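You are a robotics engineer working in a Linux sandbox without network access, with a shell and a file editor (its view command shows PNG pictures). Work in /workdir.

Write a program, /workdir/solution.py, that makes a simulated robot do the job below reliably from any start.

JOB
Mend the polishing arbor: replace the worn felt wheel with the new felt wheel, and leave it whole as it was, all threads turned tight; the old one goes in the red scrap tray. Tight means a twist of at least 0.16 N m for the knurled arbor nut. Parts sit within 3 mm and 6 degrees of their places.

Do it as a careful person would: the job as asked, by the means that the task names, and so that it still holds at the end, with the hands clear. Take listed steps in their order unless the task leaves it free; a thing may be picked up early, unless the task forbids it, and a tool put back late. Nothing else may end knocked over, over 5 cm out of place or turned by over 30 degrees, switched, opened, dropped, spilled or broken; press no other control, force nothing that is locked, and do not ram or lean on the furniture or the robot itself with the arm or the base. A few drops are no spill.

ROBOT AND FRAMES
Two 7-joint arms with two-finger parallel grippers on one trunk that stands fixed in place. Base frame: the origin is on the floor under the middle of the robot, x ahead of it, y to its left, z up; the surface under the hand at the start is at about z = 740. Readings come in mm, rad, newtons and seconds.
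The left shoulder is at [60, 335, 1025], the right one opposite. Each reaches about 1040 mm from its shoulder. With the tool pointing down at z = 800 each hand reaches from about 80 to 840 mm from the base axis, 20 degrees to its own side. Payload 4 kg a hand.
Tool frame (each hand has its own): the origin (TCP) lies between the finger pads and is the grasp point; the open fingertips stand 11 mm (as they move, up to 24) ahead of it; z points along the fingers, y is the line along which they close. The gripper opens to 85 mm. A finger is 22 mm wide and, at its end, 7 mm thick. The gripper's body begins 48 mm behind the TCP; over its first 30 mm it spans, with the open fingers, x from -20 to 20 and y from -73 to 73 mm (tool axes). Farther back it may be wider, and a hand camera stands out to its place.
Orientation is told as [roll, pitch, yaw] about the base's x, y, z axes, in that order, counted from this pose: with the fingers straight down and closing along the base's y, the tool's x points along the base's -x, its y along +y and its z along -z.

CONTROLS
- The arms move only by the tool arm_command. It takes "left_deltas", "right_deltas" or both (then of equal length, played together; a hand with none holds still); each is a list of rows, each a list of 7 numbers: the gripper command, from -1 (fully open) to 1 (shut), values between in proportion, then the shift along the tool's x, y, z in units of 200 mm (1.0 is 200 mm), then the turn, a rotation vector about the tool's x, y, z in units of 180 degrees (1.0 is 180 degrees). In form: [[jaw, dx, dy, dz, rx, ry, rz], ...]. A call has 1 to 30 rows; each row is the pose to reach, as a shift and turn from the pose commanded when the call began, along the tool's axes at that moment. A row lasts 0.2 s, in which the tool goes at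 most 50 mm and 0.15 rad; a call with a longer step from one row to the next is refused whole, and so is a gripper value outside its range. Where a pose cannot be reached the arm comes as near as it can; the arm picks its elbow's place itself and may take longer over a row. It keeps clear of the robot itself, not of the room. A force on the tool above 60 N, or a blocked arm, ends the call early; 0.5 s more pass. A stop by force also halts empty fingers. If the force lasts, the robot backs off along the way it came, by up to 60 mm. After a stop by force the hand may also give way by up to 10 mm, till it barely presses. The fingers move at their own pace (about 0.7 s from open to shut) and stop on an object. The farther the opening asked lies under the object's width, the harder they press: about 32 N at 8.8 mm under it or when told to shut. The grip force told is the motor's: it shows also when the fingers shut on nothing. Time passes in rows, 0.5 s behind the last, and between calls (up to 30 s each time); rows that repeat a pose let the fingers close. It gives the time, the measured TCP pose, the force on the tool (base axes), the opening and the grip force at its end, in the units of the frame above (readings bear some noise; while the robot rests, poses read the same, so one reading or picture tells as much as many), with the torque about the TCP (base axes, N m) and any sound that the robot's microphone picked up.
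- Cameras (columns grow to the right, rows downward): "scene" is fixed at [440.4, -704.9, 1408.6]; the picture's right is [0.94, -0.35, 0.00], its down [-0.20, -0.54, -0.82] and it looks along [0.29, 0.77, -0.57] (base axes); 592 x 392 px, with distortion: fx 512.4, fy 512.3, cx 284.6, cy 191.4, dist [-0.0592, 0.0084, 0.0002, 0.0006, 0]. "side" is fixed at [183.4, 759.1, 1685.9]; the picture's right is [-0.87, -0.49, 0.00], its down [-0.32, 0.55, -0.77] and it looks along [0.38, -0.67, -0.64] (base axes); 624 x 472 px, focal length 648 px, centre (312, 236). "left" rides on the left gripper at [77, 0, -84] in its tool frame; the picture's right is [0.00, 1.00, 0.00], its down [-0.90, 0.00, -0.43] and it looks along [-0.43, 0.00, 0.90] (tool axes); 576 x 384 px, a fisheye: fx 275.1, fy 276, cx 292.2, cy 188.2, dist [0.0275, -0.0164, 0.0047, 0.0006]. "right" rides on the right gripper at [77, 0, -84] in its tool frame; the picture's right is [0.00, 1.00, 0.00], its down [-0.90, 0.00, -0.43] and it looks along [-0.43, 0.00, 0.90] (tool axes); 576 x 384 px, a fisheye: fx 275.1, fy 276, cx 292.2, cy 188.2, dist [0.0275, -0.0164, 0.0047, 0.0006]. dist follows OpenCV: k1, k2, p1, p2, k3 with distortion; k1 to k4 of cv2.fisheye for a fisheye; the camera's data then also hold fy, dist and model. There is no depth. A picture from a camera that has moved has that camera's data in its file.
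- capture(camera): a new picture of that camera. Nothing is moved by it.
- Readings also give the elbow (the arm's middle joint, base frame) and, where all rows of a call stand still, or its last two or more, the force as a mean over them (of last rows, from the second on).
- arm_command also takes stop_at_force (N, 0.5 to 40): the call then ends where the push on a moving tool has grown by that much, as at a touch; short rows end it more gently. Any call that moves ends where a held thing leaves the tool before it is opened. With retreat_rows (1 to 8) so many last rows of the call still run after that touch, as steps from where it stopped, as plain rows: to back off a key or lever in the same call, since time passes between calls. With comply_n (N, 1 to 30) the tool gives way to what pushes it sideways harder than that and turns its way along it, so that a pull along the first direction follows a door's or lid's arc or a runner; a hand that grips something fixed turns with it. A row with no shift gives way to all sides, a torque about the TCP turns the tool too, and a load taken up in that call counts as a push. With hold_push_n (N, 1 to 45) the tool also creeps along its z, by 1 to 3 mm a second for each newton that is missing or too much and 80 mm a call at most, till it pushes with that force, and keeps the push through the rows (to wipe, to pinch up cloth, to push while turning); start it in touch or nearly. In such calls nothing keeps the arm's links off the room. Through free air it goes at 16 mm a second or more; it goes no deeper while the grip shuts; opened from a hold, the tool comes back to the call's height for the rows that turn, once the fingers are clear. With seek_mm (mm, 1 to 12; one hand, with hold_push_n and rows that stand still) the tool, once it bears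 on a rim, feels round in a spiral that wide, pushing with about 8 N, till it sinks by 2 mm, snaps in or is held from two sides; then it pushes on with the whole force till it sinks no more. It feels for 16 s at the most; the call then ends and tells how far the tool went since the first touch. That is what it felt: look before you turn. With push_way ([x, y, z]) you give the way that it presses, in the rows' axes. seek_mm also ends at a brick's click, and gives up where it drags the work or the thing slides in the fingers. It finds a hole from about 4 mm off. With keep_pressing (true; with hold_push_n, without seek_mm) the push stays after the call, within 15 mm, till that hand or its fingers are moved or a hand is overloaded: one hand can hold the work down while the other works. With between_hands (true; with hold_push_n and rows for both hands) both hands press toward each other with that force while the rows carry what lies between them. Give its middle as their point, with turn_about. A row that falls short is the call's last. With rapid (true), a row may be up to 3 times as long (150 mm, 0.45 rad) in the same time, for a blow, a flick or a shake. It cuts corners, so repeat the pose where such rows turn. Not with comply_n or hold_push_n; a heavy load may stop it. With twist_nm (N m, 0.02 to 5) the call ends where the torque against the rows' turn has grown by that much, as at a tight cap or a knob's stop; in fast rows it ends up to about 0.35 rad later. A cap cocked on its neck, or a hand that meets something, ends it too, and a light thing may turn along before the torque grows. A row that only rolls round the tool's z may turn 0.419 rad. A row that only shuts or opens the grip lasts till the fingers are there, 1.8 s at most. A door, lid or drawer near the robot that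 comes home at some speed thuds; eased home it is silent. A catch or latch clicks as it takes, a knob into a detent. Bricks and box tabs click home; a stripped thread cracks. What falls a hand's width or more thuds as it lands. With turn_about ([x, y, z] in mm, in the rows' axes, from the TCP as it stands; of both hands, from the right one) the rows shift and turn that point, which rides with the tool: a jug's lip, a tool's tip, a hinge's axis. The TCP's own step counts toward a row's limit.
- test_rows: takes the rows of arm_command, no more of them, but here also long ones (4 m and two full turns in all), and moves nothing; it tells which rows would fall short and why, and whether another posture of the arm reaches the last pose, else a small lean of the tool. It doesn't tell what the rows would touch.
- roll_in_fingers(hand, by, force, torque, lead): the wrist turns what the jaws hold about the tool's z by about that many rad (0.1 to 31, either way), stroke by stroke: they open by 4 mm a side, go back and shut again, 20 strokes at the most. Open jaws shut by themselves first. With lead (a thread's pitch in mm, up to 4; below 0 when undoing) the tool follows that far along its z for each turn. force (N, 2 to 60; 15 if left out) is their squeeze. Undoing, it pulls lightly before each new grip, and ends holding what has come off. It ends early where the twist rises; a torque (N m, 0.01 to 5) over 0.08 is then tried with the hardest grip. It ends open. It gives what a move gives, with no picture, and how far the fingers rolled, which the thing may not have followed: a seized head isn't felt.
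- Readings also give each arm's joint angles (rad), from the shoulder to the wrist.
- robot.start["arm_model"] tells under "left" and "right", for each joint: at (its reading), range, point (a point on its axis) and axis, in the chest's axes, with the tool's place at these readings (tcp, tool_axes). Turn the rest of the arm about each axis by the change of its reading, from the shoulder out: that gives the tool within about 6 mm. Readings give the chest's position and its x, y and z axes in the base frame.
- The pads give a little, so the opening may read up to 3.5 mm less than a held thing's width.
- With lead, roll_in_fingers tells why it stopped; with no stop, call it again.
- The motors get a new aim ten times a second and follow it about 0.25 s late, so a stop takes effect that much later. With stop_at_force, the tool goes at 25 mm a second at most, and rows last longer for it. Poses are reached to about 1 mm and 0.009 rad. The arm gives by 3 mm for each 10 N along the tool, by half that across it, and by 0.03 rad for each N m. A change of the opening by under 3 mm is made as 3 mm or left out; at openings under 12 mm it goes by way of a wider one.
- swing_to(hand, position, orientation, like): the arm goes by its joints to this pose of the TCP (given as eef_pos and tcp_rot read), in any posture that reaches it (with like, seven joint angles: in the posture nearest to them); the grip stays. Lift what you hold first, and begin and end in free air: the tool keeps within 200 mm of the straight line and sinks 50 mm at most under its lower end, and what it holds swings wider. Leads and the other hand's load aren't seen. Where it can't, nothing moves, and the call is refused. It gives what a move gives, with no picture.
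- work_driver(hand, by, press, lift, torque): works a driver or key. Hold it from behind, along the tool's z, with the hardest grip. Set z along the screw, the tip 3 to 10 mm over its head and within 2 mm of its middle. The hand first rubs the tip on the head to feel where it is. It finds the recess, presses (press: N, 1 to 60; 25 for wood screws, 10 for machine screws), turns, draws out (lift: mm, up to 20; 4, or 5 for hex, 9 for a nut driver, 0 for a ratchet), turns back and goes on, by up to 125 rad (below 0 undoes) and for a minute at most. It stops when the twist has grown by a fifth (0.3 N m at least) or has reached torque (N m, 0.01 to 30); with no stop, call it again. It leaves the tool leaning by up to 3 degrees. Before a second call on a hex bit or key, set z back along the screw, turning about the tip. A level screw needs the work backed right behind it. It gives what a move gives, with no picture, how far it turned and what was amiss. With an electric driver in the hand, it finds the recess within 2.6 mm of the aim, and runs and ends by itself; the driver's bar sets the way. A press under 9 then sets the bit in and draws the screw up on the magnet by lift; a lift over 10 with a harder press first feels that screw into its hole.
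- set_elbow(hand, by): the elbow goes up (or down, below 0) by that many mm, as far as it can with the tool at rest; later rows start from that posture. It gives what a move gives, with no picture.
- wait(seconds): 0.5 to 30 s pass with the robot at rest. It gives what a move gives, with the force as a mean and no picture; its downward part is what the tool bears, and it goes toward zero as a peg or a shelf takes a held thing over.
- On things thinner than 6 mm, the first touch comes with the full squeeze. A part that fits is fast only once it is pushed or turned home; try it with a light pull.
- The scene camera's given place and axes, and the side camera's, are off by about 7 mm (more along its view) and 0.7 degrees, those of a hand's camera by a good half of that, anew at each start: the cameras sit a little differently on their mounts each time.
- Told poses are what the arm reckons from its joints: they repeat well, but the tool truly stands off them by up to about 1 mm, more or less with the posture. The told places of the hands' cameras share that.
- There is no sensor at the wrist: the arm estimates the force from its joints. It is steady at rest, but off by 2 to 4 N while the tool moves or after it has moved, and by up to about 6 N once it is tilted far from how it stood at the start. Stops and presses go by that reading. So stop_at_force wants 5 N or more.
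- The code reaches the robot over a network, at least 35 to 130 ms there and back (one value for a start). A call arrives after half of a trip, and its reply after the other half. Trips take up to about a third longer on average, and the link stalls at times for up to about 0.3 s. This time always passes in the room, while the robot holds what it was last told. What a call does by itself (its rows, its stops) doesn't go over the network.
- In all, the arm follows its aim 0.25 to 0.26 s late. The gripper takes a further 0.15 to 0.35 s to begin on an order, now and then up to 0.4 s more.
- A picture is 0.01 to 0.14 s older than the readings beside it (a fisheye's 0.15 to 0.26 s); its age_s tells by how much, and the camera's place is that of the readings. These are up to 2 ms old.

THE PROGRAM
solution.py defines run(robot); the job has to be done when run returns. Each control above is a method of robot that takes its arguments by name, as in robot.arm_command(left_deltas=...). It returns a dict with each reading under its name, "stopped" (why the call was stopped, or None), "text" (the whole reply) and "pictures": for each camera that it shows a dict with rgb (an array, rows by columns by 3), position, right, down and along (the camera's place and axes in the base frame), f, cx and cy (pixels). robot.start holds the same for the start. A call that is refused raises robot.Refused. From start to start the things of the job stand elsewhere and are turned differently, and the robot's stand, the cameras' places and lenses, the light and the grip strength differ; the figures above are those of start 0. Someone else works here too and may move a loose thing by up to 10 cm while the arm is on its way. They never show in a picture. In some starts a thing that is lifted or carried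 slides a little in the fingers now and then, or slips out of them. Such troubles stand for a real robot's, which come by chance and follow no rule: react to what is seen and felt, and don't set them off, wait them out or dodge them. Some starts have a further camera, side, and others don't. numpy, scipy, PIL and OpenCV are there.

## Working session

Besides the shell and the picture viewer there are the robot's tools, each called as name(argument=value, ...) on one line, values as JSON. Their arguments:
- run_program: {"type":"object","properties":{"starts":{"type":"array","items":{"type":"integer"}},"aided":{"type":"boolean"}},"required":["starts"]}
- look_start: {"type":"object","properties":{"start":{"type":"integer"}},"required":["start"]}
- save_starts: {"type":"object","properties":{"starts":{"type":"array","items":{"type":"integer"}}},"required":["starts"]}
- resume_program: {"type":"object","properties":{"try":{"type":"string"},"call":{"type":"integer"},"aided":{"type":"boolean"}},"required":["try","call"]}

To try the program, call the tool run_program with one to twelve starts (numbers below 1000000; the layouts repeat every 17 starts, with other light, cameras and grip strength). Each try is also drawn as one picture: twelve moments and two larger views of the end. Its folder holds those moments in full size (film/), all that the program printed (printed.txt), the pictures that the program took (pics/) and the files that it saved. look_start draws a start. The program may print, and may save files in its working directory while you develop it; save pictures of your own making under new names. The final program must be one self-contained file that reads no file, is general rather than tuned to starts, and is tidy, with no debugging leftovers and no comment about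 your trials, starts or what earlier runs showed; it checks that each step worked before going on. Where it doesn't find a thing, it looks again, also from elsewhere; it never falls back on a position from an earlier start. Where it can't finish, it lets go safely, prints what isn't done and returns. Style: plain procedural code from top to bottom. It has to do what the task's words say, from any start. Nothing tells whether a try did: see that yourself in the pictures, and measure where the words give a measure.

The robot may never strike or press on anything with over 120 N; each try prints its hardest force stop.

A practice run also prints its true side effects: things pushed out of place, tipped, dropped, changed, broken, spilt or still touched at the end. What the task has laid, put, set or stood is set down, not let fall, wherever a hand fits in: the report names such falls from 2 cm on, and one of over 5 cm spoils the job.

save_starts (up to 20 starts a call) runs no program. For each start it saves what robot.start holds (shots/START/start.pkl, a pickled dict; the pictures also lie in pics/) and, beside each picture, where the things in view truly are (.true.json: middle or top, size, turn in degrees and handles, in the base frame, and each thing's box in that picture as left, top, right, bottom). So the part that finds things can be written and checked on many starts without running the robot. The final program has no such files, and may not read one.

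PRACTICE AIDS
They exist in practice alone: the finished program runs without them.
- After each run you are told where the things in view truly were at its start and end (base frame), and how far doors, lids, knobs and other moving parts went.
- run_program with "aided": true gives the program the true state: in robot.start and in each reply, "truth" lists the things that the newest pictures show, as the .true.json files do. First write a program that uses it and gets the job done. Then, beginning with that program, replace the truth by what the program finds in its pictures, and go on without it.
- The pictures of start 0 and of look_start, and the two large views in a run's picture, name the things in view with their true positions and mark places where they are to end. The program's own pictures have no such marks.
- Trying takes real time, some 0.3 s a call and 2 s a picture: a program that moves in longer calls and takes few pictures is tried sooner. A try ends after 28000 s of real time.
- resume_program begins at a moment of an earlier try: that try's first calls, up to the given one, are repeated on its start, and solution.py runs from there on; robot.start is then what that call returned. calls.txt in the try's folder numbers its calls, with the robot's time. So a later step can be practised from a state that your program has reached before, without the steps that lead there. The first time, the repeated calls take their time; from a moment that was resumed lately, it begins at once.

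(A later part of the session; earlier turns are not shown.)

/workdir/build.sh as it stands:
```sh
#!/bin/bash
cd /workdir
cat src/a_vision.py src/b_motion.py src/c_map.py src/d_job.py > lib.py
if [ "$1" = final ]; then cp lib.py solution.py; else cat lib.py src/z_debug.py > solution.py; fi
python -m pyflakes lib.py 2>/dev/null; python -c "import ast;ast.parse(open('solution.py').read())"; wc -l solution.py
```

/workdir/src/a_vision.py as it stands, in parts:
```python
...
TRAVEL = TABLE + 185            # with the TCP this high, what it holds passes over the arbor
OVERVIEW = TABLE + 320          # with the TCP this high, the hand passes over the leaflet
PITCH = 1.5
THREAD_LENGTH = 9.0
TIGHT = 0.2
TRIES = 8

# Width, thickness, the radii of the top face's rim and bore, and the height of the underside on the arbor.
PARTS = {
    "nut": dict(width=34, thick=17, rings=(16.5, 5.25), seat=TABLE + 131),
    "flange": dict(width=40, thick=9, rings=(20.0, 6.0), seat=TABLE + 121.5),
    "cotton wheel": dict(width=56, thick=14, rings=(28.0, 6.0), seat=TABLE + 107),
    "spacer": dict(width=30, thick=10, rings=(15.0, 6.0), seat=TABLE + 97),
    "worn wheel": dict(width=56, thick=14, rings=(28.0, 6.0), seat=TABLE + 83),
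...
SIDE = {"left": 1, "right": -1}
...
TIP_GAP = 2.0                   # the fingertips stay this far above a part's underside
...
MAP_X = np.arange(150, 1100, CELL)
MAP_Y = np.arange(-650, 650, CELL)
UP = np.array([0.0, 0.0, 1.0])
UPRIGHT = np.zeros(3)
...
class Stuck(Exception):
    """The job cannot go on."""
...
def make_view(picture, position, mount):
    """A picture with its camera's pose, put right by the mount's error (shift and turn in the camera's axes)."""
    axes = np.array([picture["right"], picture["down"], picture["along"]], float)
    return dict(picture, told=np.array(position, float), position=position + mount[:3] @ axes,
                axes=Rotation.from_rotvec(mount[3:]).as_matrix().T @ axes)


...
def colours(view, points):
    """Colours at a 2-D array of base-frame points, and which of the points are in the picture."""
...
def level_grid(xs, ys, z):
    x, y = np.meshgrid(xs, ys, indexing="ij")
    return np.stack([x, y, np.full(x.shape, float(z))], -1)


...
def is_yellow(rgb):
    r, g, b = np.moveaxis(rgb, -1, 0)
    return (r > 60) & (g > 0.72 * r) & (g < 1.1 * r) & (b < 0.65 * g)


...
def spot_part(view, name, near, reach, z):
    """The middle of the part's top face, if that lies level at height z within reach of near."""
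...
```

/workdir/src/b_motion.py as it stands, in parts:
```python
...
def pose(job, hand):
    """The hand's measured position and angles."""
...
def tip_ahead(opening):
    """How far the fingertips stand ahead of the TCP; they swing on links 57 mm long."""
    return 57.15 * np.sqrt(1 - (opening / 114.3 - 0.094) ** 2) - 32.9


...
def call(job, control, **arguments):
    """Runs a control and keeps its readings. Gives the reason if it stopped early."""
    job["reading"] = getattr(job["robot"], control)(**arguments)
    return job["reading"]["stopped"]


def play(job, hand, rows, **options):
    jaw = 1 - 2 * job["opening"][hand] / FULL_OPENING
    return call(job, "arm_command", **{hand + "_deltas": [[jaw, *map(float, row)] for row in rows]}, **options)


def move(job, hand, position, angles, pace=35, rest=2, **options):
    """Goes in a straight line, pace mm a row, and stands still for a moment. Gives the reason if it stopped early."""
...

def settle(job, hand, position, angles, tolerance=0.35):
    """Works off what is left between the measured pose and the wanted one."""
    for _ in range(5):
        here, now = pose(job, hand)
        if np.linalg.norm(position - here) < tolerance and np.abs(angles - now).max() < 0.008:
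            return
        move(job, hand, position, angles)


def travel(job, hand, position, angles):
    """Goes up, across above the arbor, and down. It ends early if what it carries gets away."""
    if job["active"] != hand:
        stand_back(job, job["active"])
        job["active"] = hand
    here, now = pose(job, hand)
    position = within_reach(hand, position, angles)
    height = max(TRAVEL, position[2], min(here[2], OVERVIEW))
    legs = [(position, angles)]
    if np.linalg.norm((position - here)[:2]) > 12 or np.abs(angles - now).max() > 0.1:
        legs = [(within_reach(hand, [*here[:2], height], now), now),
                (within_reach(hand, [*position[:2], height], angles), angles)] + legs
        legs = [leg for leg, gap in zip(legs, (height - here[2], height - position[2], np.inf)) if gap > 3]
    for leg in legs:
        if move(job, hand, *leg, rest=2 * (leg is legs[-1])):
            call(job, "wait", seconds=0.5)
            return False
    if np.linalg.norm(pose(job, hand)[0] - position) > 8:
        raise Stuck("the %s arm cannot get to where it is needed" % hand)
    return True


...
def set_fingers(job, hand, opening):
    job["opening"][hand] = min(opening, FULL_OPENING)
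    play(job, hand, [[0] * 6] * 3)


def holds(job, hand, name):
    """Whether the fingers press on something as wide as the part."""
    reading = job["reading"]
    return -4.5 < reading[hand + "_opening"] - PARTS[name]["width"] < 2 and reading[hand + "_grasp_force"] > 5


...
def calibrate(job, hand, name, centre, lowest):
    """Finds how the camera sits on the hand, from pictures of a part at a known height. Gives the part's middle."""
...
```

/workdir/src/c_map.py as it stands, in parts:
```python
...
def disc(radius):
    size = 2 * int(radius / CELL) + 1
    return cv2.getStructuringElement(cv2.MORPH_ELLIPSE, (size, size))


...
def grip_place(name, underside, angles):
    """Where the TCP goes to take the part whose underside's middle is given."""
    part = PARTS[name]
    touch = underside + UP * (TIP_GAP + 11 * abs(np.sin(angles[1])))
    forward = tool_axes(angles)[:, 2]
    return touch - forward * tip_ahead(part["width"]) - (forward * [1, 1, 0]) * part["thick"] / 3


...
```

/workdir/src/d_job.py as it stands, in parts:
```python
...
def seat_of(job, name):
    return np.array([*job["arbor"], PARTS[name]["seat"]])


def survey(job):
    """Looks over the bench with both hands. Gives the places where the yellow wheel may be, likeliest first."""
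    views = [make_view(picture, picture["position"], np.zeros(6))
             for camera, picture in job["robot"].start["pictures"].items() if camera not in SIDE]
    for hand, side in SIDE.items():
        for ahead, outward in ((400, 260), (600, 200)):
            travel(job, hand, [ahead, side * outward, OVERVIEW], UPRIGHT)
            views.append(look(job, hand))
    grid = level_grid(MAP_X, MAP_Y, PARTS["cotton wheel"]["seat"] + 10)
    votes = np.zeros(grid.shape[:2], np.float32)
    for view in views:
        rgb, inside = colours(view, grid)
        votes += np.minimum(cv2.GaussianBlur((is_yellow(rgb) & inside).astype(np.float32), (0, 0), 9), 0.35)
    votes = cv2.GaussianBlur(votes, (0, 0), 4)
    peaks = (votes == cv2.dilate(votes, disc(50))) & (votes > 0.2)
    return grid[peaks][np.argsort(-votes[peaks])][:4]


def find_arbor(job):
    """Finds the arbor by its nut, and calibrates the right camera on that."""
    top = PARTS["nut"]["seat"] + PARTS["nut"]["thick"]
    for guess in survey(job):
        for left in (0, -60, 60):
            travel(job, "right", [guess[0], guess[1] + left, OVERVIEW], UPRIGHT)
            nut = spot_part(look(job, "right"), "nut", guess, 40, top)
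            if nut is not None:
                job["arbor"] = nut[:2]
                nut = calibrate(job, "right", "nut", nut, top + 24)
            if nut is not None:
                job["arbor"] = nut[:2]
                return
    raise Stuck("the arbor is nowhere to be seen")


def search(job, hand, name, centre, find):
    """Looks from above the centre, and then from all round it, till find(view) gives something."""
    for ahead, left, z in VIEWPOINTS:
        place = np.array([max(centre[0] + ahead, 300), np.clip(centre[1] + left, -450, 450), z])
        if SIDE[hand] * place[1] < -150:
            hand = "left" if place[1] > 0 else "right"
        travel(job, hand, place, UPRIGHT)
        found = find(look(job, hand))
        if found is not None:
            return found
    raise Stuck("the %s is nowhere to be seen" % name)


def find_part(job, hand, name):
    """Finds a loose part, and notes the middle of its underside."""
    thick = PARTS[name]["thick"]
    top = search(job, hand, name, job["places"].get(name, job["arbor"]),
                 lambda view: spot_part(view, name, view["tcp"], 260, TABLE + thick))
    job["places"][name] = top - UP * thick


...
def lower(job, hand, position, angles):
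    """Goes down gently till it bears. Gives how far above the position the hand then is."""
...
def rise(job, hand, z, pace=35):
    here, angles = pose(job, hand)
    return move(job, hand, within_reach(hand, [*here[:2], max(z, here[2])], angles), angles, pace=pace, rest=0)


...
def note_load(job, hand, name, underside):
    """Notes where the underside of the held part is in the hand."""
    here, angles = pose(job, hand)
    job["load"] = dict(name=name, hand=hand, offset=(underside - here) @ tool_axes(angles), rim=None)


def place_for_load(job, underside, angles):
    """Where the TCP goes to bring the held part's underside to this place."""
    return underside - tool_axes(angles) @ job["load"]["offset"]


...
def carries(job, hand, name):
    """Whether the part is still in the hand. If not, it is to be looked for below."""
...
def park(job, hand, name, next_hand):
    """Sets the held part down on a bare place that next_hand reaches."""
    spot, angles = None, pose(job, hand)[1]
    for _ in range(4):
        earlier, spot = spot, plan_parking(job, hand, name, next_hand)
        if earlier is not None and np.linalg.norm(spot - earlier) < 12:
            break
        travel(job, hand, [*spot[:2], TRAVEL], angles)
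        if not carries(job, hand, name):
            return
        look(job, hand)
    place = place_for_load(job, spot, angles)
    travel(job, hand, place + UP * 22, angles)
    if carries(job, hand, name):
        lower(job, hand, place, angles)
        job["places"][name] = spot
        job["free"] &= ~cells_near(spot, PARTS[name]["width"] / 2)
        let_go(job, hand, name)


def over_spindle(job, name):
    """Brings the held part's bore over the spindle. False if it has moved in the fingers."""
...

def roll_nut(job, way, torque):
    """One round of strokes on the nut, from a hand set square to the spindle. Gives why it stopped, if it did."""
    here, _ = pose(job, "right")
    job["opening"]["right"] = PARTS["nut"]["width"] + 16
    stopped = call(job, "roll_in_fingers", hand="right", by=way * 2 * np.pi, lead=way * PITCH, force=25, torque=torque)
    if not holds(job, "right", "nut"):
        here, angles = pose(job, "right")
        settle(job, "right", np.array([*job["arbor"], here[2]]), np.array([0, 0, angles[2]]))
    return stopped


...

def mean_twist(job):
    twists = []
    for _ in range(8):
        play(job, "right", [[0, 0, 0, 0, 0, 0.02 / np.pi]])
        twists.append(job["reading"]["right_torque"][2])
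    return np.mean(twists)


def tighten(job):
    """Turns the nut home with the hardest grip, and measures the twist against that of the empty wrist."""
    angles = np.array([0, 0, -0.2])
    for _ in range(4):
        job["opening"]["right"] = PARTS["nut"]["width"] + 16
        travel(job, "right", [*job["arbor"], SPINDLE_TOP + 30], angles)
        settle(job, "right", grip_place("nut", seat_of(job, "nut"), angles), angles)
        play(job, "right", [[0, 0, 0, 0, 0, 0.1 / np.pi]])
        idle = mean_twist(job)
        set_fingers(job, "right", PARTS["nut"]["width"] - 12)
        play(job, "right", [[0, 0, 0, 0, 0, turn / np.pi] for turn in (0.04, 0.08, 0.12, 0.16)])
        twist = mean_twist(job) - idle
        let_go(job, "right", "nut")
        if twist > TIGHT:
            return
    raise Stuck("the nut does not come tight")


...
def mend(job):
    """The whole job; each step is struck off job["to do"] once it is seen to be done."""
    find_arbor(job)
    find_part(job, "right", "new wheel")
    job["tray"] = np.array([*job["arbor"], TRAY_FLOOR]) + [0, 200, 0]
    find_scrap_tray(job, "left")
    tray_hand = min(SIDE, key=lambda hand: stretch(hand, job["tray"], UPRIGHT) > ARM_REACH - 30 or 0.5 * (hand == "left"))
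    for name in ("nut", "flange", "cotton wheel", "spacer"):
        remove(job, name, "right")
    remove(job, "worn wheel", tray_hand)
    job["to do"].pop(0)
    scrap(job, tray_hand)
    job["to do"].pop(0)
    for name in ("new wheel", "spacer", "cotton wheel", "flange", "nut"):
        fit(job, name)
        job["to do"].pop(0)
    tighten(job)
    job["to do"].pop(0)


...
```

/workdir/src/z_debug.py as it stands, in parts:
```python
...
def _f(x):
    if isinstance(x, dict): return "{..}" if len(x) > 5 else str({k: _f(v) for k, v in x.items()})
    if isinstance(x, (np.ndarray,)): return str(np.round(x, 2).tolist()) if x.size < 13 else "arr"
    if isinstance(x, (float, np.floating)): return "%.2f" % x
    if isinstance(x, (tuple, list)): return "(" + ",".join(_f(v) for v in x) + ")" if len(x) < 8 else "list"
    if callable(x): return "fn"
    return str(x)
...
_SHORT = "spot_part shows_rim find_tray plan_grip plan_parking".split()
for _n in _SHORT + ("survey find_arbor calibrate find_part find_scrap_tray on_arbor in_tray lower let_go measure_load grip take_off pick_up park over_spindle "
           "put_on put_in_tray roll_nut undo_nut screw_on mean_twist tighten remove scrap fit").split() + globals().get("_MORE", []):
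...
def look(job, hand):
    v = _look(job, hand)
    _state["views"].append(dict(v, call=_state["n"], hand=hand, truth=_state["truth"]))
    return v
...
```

```bash
cd /workdir; python - <<'EOF'
s=open('src/b_motion.py').read()
old=s[s.index('def settle('):s.index('def travel(')]
new='''def settle(job, hand, position, angles):
    """Goes to the pose, and works off what is left between it and the measured one."""
    for _ in range(5):
        here, now = pose(job, hand)
        if np.linalg.norm((position - here) * [1, 1, 0.6]) < 0.6 and np.abs(angles - now).max() < 0.008:
            return
        move(job, hand, position, angles, pace=15)


'''
s=s.replace(old,new)
open('src/b_motion.py','w').write(s)
s=open('src/d_job.py').read()
old=s[s.index('def roll_nut('):s.index('def mean_twist(')]
new='''def round_nut(job, height):
    """Sets the open fingers square round the nut, which stands this far up its thread."""
    angles = np.array([0, 0, NUT_YAW])
    job["opening"]["right"] = PARTS["nut"]["width"] + 16
    place = grip_place("nut", seat_of(job, "nut") + UP * height, angles)
    if np.linalg.norm(pose(job, "right")[0] - place) > 12:
        travel(job, "right", place + UP * 22, angles)
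    settle(job, "right", place, angles)


def roll_nut(job, turns, torque):
    """Turns the nut down its thread, or up it. Gives why that stopped, if it did."""
    return call(job, "roll_in_fingers", hand="right", by=2 * np.pi * turns, lead=PITCH * np.sign(turns),
                force=30, torque=torque)


def undo_nut(job):
    """Unscrews the nut till it follows a light pull, and lifts it off."""
    height = 0.0
    for _ in range(20):
        round_nut(job, height)
        turns = float(np.clip((THREAD_LENGTH - height) / PITCH, 0.25, 1))
        roll_nut(job, -turns, 0.6)
        height = min(height + turns * PITCH, THREAD_LENGTH)
        if not holds(job, "right", "nut"):
            round_nut(job, height)
        set_fingers(job, "right", PARTS["nut"]["width"] - 8)
        here, angles = pose(job, "right")
        move(job, "right", here + UP * 8, angles, pace=1.5, stop_at_force=12)
        if pose(job, "right")[0][2] > here[2] + 5:
            note_load(job, "right", "nut", pose(job, "right")[0] - UP * (tip_ahead(PARTS["nut"]["width"]) + TIP_GAP))
            rise(job, "right", TRAVEL, pace=8)
            return carries(job, "right", "nut")
        set_fingers(job, "right", PARTS["nut"]["width"] + 16)
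    raise Stuck("the nut does not come off")


def screw_on(job):
    """Sets the held nut on the spindle and screws it down."""
    if not over_spindle(job, "nut"):
        return
    angles = pose(job, "right")[1]
    place = place_for_load(job, seat_of(job, "nut") + UP * THREAD_LENGTH, angles)
    if lower(job, "right", place, angles) > 2.5:
        rise(job, "right", TRAVEL, pace=8)
        return
    job["load"] = None
    height = THREAD_LENGTH
    for _ in range(9):
        stopped = roll_nut(job, 1, 0.3)
        job["opening"]["right"] = PARTS["nut"]["width"] + 16
        if stopped:
            break
        height = max(height - PITCH, 0)
        round_nut(job, height)
    rise(job, "right", TRAVEL, pace=10)


'''
s=s.replace(old,new)
old=s[s.index('    angles = np.array([0, 0, -0.2])'):s.index('        play(job, "right", [[0, 0, 0, 0, 0, 0.1 / np.pi]])')]
s=s.replace(old,'''    for _ in range(4):
        round_nut(job, 0)
''')
old=s[s.index('def survey('):s.index('def search(')]
new='''def survey(job):
    """Pictures of the whole bench, from the fixed cameras and from both hands."""
    views = [make_view(picture, picture["position"], np.zeros(6))
             for camera, picture in job["robot"].start["pictures"].items() if camera not in SIDE]
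    for hand, side in SIDE.items():
        for ahead, outward in ((400, 260), (600, 200)):
            travel(job, hand, [ahead, side * outward, OVERVIEW], UPRIGHT)
            views.append(look(job, hand))
    return views


def yellow_spots(views):
    """Places where the pictures agree on something yellow at the height of the cotton wheel, likeliest first."""
    grid = level_grid(MAP_X, MAP_Y, PARTS["cotton wheel"]["seat"] + 10)
    votes = np.zeros(grid.shape[:2], np.float32)
    for view in views:
        rgb, inside = colours(view, grid)
        votes += np.minimum(cv2.GaussianBlur((is_yellow(rgb) & inside).astype(np.float32), (0, 0), 9), 0.35)
    votes = cv2.GaussianBlur(votes, (0, 0), 4)
    peaks = (votes == cv2.dilate(votes, disc(50))) & (votes > 0.2)
    return grid[peaks][np.argsort(-votes[peaks])][:4]


def find_arbor(job, views):
    """Finds the arbor by its nut, and calibrates the right camera on that."""
    top = PARTS["nut"]["seat"] + PARTS["nut"]["thick"]
    for guess in yellow_spots(views):
        for left in (0, -60, 60):
            travel(job, "right", [guess[0], guess[1] + left, OVERVIEW], UPRIGHT)
            nut = spot_part(look(job, "right"), "nut", guess, 50, top)
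            if nut is not None:
                job["arbor"] = nut[:2]
                nut = calibrate(job, "right", "nut", nut, top + 24)
            if nut is not None:
                job["arbor"] = nut[:2]
                return
    raise Stuck("the arbor is nowhere to be seen")


'''
s=s.replace(old,new)
old=s[s.index('    find_arbor(job)\n'):s.index('    tray_hand =')]
s=s.replace(old,'''    views = survey(job)
    find_arbor(job, views)
    find_part(job, "right", "new wheel")
    trays = [tray for tray in map(find_tray, views[::-1]) if tray is not None]
    job["tray"], _ = trays[0] if trays else search(job, "left", "scrap tray", job["arbor"], find_tray)
''')
open('src/d_job.py','w').write(s)
s=open('src/a_vision.py').read()
s=s.replace('TIGHT = 0.2\n','TIGHT = 0.2\nNUT_YAW = -1.0\n')
open('src/a_vision.py','w').write(s)
s=open('src/z_debug.py').read()
s=s.replace('"survey find_arbor','"yellow_spots find_arbor')
s=s.replace('''return "(" + ",".join''','''return "(" + ",".join''')
open('src/z_debug.py','w').write(s)
EOF
./build.sh; nproc; free -g
```

```text
1008 solution.py
2
               total        used        free      shared  buff/cache   available
Mem:               3           0           3           0           0           3
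Swap:              0           0           0
```

run_program(starts=[1,0,2,3], aided=true)

```text
start 1: the program ran to its end; ended at 874 s after 441 calls; force stops 0; side effects: none; picture: runs/010_start1/film.png
truly, at the start (base frame, mm): sisal wheel middle [600.0, -100.0, 806.0], turned -90.0 degrees; new felt wheel middle [459.0, -137.0, 747.0], turned 71.0 degrees; cotton wheel middle [600.0, -100.0, 854.0], turned -90.0 degrees; arbor flange middle [600.0, -100.0, 865.0], turned -90.0 degrees; knurled arbor nut middle [600.0, -100.0, 879.0], turned -90.0 degrees; worn felt wheel middle [600.0, -100.0, 830.0], turned -90.0 degrees; red scrap tray top [640.0, 150.0, 744.0], turned -90.0 degrees
truly, at the end (base frame, mm): sisal wheel middle [600.0, -100.0, 806.0], turned -90.0 degrees; arbor spacer middle [600.0, -100.0, 818.0], turned -90.0 degrees; new felt wheel middle [647.0, -298.0, 747.0], turned 75.0 degrees; arbor spacer middle [487.0, -233.0, 745.0], turned -90.0 degrees; cotton wheel middle [710.0, -201.0, 747.0], turned -95.0 degrees; arbor flange middle [486.0, -26.0, 744.0], turned -90.0 degrees; knurled arbor nut middle [582.0, -234.0, 748.0], turned -12.0 degrees; worn felt wheel middle [640.0, 149.0, 751.0], turned 6.0 degrees; red scrap tray top [640.0, 150.0, 744.0], turned -90.0 degrees; steel test ball middle [492.0, 242.0, 752.0], turned -91.0 degrees; odds tin middle [492.0, 242.0, 749.0], turned -91.0 degrees
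truly, parts that move: tool repair bench lamp switch turns from 0 (shut) to 20 (open) degrees: 20 at the start, 20 to 20 on the way, 20 at the end
Stopped: the new wheel does not go on the arbor. Not done: fit the new wheel; fit the spacer; fit the cotton wheel; fit the flange; fit the nut; tighten the nut.

start 0: the program ran to its end; ended at 658 s after 279 calls; force stops 0; side effects: none; picture: runs/010_start0/film.png
truly, at the start (base frame, mm): sisal wheel middle [700.0, -100.0, 806.0], turned -90.0 degrees; new felt wheel middle [775.0, -41.0, 747.0], turned 0.0 degrees; cotton wheel middle [700.0, -100.0, 854.0], turned -90.0 degrees; arbor flange middle [700.0, -100.0, 865.0], turned -90.0 degrees; knurled arbor nut middle [700.0, -100.0, 879.0], turned -90.0 degrees; worn felt wheel middle [700.0, -100.0, 830.0], turned -90.0 degrees; red scrap tray top [740.0, 150.0, 744.0], turned -90.0 degrees; steel test ball middle [566.0, 155.0, 752.0], turned -116.0 degrees; odds tin middle [566.0, 155.0, 749.0], turned -116.0 degrees; scrap tray middle [740.0, 150.0, 755.0], turned -90.0 degrees
truly, at the end (base frame, mm): sisal wheel middle [700.0, -100.0, 806.0], turned -90.0 degrees; arbor spacer middle [700.0, -100.0, 818.0], turned -90.0 degrees; new felt wheel middle [775.0, -41.0, 747.0], turned 0.0 degrees; arbor spacer middle [599.0, 54.0, 745.0], turned -90.0 degrees; cotton wheel middle [695.0, -249.0, 747.0], turned -90.0 degrees; arbor flange middle [583.0, -170.0, 744.0], turned -90.0 degrees; knurled arbor nut middle [582.0, -42.0, 748.0], turned -12.0 degrees; worn felt wheel middle [612.0, 263.0, 747.0], turned -96.0 degrees; red scrap tray top [740.0, 150.0, 744.0], turned -90.0 degrees; steel test ball middle [566.0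, 155.0, 752.0], turned -116.0 degrees; odds tin middle [566.0, 155.0, 749.0], turned -116.0 degrees
Stopped: the worn wheel does not get into the tray. Not done: put the worn wheel in the tray; fit the new wheel; fit the spacer; fit the cotton wheel; fit the flange; fit the nut; tighten the nut.

start 2: the program ran to its end; ended at 597 s after 242 calls; force stops 0; side effects: none; picture: runs/010_start2/film.png
truly, at the start (base frame, mm): sisal wheel middle [650.0, -100.0, 806.0], turned -90.0 degrees; new felt wheel middle [536.0, -154.0, 747.0], turned 120.0 degrees; cotton wheel middle [650.0, -100.0, 854.0], turned -90.0 degrees; arbor flange middle [650.0, -100.0, 865.0], turned -90.0 degrees; knurled arbor nut middle [650.0, -100.0, 879.0], turned -90.0 degrees; worn felt wheel middle [650.0, -100.0, 830.0], turned -90.0 degrees; red scrap tray top [690.0, 150.0, 744.0], turned -90.0 degrees; scrap tray middle [690.0, 150.0, 755.0], turned -90.0 degrees
truly, at the end (base frame, mm): arbor flange middle [650.0, -100.0, 794.0], turned -90.0 degrees; sisal wheel middle [650.0, -100.0, 806.0], turned -90.0 degrees; arbor spacer middle [650.0, -100.0, 818.0], turned -90.0 degrees; new felt wheel middle [536.0, -154.0, 747.0], turned 120.0 degrees; arbor spacer middle [566.0, -267.0, 745.0], turned -90.0 degrees; cotton wheel middle [567.0, 70.0, 747.0], turned -90.0 degrees; arbor flange middle [646.0, -250.0, 744.0], turned -90.0 degrees; knurled arbor nut middle [534.0, -25.0, 748.0], turned -12.0 degrees; worn felt wheel middle [549.0, 182.0, 747.0], turned -90.0 degrees; red scrap tray top [690.0, 150.0, 744.0], turned -90.0 degrees
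Stopped: the worn wheel does not get into the tray. Not done: put the worn wheel in the tray; fit the new wheel; fit the spacer; fit the cotton wheel; fit the flange; fit the nut; tighten the nut.

start 3: the program ran to its end; ended at 648 s after 271 calls; force stops 0; side effects: none; picture: runs/010_start3/film.png
truly, at the start (base frame, mm): sisal wheel middle [700.0, -100.0, 806.0], turned -90.0 degrees; new felt wheel middle [786.0, -7.0, 747.0], turned -69.0 degrees; cotton wheel middle [700.0, -100.0, 854.0], turned -90.0 degrees; arbor flange middle [700.0, -100.0, 865.0], turned -90.0 degrees; knurled arbor nut middle [700.0, -100.0, 879.0], turned -90.0 degrees; worn felt wheel middle [700.0, -100.0, 830.0], turned -90.0 degrees; red scrap tray top [740.0, 150.0, 744.0], turned -90.0 degrees
truly, at the end (base frame, mm): sisal wheel middle [700.0, -100.0, 806.0], turned -90.0 degrees; arbor spacer middle [700.0, -100.0, 818.0], turned -90.0 degrees; new felt wheel middle [786.0, -7.0, 747.0], turned -69.0 degrees; arbor spacer middle [614.0, 39.0, 745.0], turned -90.0 degrees; cotton wheel middle [694.0, -249.0, 747.0], turned -90.0 degrees; arbor flange middle [582.0, -169.0, 744.0], turned -86.0 degrees; knurled arbor nut middle [581.0, -42.0, 748.0], turned -12.0 degrees; worn felt wheel middle [726.0, 327.0, 747.0], turned -105.0 degrees; red scrap tray top [740.0, 150.0, 744.0], turned -90.0 degrees; steel test ball middle [599.0, 316.0, 752.0], turned -120.0 degrees; odds tin middle [599.0, 316.0, 749.0], turned -120.0 degrees
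Stopped: the worn wheel does not get into the tray. Not done: put the worn wheel in the tray; fit the new wheel; fit the spacer; fit the cotton wheel; fit the flange; fit the nut; tighten the nut.
```

```bash
cd /workdir; tail -qn1 runs/010_*/trace.txt; grep -n "^remove(nut" -A200 runs/010_start1/trace.txt | cut -c1-200 | sed -n 40,135p
```

```text
real 791 s
real 1080 s
real 717 s
real 790 s
103-    #71 291s arm_ r [600.3, -100.3, 903.2] [-0.002, -0.003, -0.998] F[1.5, 0.9, 1.3] Tz0.0 o32.8 g35.3   
104-    #72 293s arm_ r [600.3, -100.3, 903.2] [-0.002, -0.003, -0.998] F[0.6, 0.7, 1.3] Tz-0.02 o32.8 g35.7 {'stop_at_force': '12'} STOP stopped in row 7 (right hand): the force on the tool changed b
105-    #73 294s arm_ r [600.3, -100.3, 903.2] [-0.002, -0.003, -0.998] F[0.8, 0.7, 1.2] Tz-0.01 o50.0 g0.1   
106-    roll_nut(-1.00, 0.60)
107-      #74 333s roll r [600.3, -100.7, 904.2] [0.005, -0.009, -0.991] F[3.1, -1.6, 0.1] Tz-0.04 o48.8 g0.1 {'by': '-6.28', 'lead': '-1.50', 'force': '30', 'torque': '0.60'}  fingers rolled: -6.283 
108-    #75 334s arm_ r [600.0, -100.7, 904.9] [0.0, -0.004, -1.0] F[1.7, -1.6, -0.1] Tz-0.01 o48.8 g0.0   
109-    #76 336s arm_ r [600.3, -100.6, 905.1] [0.0, -0.003, -1.002] F[1.4, -2.0, -0.1] Tz-0.02 o32.8 g35.2   
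110-    #77 338s arm_ r [600.3, -100.6, 905.1] [0.001, -0.002, -1.002] F[0.6, -1.8, 0.2] Tz-0.03 o32.8 g35.0 {'stop_at_force': '12'} STOP stopped in row 6 (right hand): the force on the tool changed b
111-    #78 340s arm_ r [600.3, -100.6, 905.1] [0.0, -0.003, -1.002] F[0.8, -1.7, -1.1] Tz-0.08 o50.0 g0.0   
112-    roll_nut(-0.25, 0.60)
113-      #79 354s roll r [600.3, -100.7, 905.0] [0.0, -0.004, -0.478] F[2.0, -2.1, -0.2] Tz-0.06 o50.0 g0.1 {'by': '-1.57', 'lead': '-1.50', 'force': '30', 'torque': '0.60'}  fingers rolled: -1.571 s
114-    #80 356s arm_ r [599.4, -100.2, 904.9] [-0.002, -0.002, -1.002] F[2.8, -2.9, 1.2] Tz-0.08 o50.0 g0.0   
115-    #81 358s arm_ r [600.5, -100.6, 905.9] [-0.002, -0.002, -1.002] F[-0.1, -0.9, -0.2] Tz-0.16 o50.0 g0.1   
116-    #82 359s arm_ r [600.2, -100.7, 904.9] [0.005, 0.003, -0.993] F[2.2, -1.9, 0.3] Tz-0.18 o50.0 g0.0   
117-    #83 361s arm_ r [599.7, -100.5, 905.1] [0.005, 0.003, -0.993] F[2.3, -2.7, 0.4] Tz-0.12 o32.8 g34.6   
118-    #84 363s arm_ r [599.7, -100.5, 912.7] [0.005, 0.003, -0.993] F[2.2, -1.6, -1.6] Tz-0.25 o32.8 g35.0 {'stop_at_force': '12'}  
119-    #85 364s arm_ r [599.3, -100.7, 925.0] [0.005, 0.003, -0.993] F[0.8, -1.0, -3.0] Tz-0.09 o32.8 g34.5   
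120-  -> True
121-  park(right, nut, right)
122-    plan_parking(right, nut, right) -> [582.0, -234.0, 740.0]
123-    #86 366s arm_ r [581.7, -233.5, 925.3] [0.005, 0.003, -0.993] F[2.2, 1.4, -0.5] Tz0.05 o32.8 g35.3   
124-    #87 capture right knurled arbor nut [582.0, -233.0, 908.0] t0
125-    plan_parking(right, nut, right) -> [582.0, -234.0, 740.0]
126-    #88 368s arm_ r [581.7, -234.1, 786.3] [0.005, 0.003, -0.991] F[0.8, -3.0, -0.3] Tz-0.01 o32.8 g35.2   
127-    lower(right, [582.0, -234.0, 765.05], [0.0, 0.0, -0.99])
128-      #89 371s arm_ r [582.4, -233.9, 765.2] [0.005, 0.003, -0.993] F[2.6, -0.8, 1.0] Tz0.02 o32.8 g35.2 {'stop_at_force': '6'} STOP stopped in row 9 (right hand): the force on the tool changed by
129-    -> 0.15
130-    let_go(right, nut)
131-      #90 373s arm_ r [582.4, -233.8, 765.2] [0.005, 0.003, -0.993] F[2.5, -0.7, 0.9] Tz0.01 o50.0 g0.1   
132-      #91 374s arm_ r [582.2, -234.6, 785.8] [0.007, 0.003, -0.993] F[1.1, -0.2, -0.5] Tz-0.08 o50.0 g0.1   
133-      #92 376s arm_ r [582.8, -233.8, 923.4] [0.005, 0.003, -0.993] F[1.9, -1.1, 2.8] Tz0.03 o50.0 g0.0   
134-  on_arbor(nut)
135-    #93 379s arm_ r [600.6, -100.2, 926.2] [-0.002, -0.002, -0.007] F[0.8, -0.3, 0.4] Tz-0.09 o50.0 g0.0   
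136-    #94 capture right knurled arbor nut [582.0, -234.0, 748.0] t0
137-    shows_rim(nut, [600.01, -100.38, 888.0]) -> False
138-    #95 382s arm_ r [600.0, -100.4, 924.9] [-0.002, 0.003, -1.199] F[2.0, -1.7, -0.2] Tz0.04 o50.0 g0.1   
139-    #96 capture right 
140-    shows_rim(nut, [600.01, -100.38, 888.0]) -> False
141-  -> False
142-remove(flange, right)
143-  take_off(flange)
144-    #97 385s arm_ r [600.1, -100.6, 924.8] [0.002, 0.0, 0.003] F[2.0, -2.1, 0.6] Tz-0.13 o56.0 g0.1   
145-    #98 386s arm_ r [600.1, -100.4, 915.4] [0.002, 0.0, 0.0] F[1.2, -1.7, 3.0] Tz0.04 o56.0 g0.0   
146-    grip(right, flange, [600.01, -100.38, 861.5], [0.0, 0.0, 0.0])
147-      #99 388s arm_ r [600.1, -100.1, 898.4] [-0.007, 0.001, 0.0] F[0.7, -0.5, 0.2] Tz0.07 o56.0 g0.1   
148-      #100 389s arm_ r [599.5, -100.2, 885.9] [0.001, 0.0, 0.002] F[0.2, -2.1, 0.1] Tz0.15 o56.0 g0.1 {'stop_at_force': '8'}  
149-      #101 391s arm_ r [599.6, -100.2, 886.3] [0.001, 0.0, 0.0] F[0.5, -2.0, 0.3] Tz0.14 o40.0 g34.8   
150-    -> True
151-    #102 393s arm_ r [600.4, -101.4, 918.9] [0.001, 0.0, 0.0] F[1.7, -1.5, -1.8] Tz-0.14 o40.0 g35.1   
152-  -> True
153-  park(right, flange, right)
154-    plan_parking(right, flange, right) -> [486.0, -26.0, 740.0]
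155-    #103 394s arm_ r [600.1, -100.5, 925.4] [0.001, -0.002, 0.002] F[1.1, -1.5, -1.8] Tz-0.21 o40.0 g35.4   
156-    #104 396s arm_ r [485.8, -25.7, 925.3] [0.001, 0.0, 0.0] F[3.5, -1.4, -0.8] Tz0.04 o40.0 g34.9   
157-    #105 capture right arbor flange [486.0, -26.0, 904.0] t0
158-    plan_parking(right, flange, right) -> [486.0, -26.0, 740.0]
159-    #106 398s arm_ r [485.5, -25.9, 786.6] [0.001, 0.0, 0.002] F[0.0, -0.8, -0.3] Tz-0.05 o40.0 g35.7   
160-    lower(right, [485.59, -25.82, 764.8], [0.0, 0.0, 0.0])
161-      #107 401s arm_ r [486.0, -26.1, 765.4] [0.0, -0.002, -0.007] F[1.3, -1.4, 1.9] Tz0.1 o40.0 g35.3 {'stop_at_force': '6'} STOP stopped in row 9 (right hand): the force on the tool changed by a
162-    -> 0.60
163-    let_go(right, flange)
164-      #108 402s arm_ r [486.0, -26.1, 765.4] [0.0, -0.002, -0.007] F[1.3, -1.4, 1.9] Tz0.11 o56.0 g0.0   
165-      #109 404s arm_ r [485.8, -26.2, 785.4] [0.002, -0.002, -0.009] F[2.2, -1.8, -0.3] Tz-0.04 o56.0 g0.1   
166-      #110 405s arm_ r [485.8, -25.7, 925.3] [0.002, -0.002, -0.007] F[1.6, -1.6, -0.8] Tz0.03 o56.0 g0.0   
167-  on_arbor(flange)
168-    #111 407s arm_ r [600.1, -100.4, 924.1] [0.0, -0.002, 0.0] F[0.7, -0.6, 2.5] Tz0.1 o56.0 g0.0   
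169-    #112 capture right arbor flange [486.0, -26.0, 744.0] t0
170-    shows_rim(flange, [600.01, -100.38, 870.5]) -> False
171-    #113 410s arm_ r [600.5, -100.3, 925.8] [-0.002, 0.004, -1.198] F[2.6, -2.7, -0.6] Tz0.06 o56.0 g0.0   
172-    #114 capture right 
173-    shows_rim(flange, [600.01, -100.38, 870.5]) -> False
174-  -> False
175-remove(cotton wheel, right)
176-  take_off(cotton wheel)
177-    #115 413s arm_ r [600.4, -100.3, 925.7] [0.0, -0.002, 0.003] F[2.9, -2.6, 1.4] Tz-0.02 o72.0 g0.1   
178-    #116 414s arm_ r [599.2, -101.0, 914.5] [0.0, -0.002, 0.0] F[0.0, 0.4, 2.0] Tz0.15 o72.0 g0.0   
179-    grip(right, cotton wheel, [600.01, -100.38, 847.0], [0.0, 0.0, 0.0])
180-      #117 415s arm_ r [600.5, -100.1, 886.9] [-0.007, 0.009, 0.0] F[1.3, -0.7, 0.5] Tz0.18 o72.0 g0.1   
181-      #118 416s arm_ r [599.7, -100.5, 886.5] [0.0, -0.002, 0.0] F[0.3, -0.7, 1.1] Tz0.04 o72.0 g0.1   
182-      #119 418s arm_ r [599.9, -100.3, 868.3] [0.0, -0.002, 0.0] F[0.7, -1.1, 1.0] Tz0.12 o72.0 g0.1 {'stop_at_force': '8'}  
183-      #120 420s arm_ r [600.0, -100.2, 868.8] [0.0, -0.002, 0.0] F[0.6, -0.4, 0.6] Tz0.14 o56.0 g34.9   
184-    -> True
185-    #121 423s arm_ r [599.8, -100.1, 916.3] [0.0, -0.002, 0.0] F[2.5, 0.0, 0.3] Tz0.01 o56.0 g35.2   
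186-  -> True
187-  park(right, cotton wheel, right)
188-    plan_parking(right, cotton wheel, right) -> [710.0, -202.0, 740.0]
189-    #122 424s arm_ r [599.4, -100.6, 924.9] [0.0, -0.002, 0.0] F[2.4, -0.5, -1.2] Tz-0.02 o56.0 g35.5   
190-    #123 426s arm_ r [710.2, -202.7, 924.3] [0.0, -0.002, 0.0] F[-0.5, -1.6, 0.1] Tz0.04 o55.6 g34.3   
191-    #124 capture right arbor spacer [600.0, -100.0, 842.0] t0 | cotton wheel [710.0, -202.0, 910.0] t0
192-    plan_parking(right, cotton wheel, right) -> [710.0, -202.0, 740.0]
193-    #125 428s arm_ r [709.7, -201.1, 783.9] [0.0, -0.002, 0.0] F[1.8, -0.7, 0.2] Tz-0.05 o55.6 g34.1   
194-    lower(right, [709.99, -201.82, 761.8], [0.0, -0.0, 0.0])
195-      #126 431s arm_ r [710.5, -201.3, 761.1] [0.0, -0.002, 0.0] F[-0.1, -2.2, 2.2] Tz0.04 o55.6 g34.5 {'stop_at_force': '6'} STOP stopped in row 9 (right hand): the force on the tool changed by a
196-    -> -0.70
197-    let_go(right, cotton wheel)
198-      #127 433s arm_ r [710.5, -201.3, 761.1] [0.0, -0.002, 0.0] F[0.0, -2.1, 1.7] Tz0.05 o72.7 g0.1   
```

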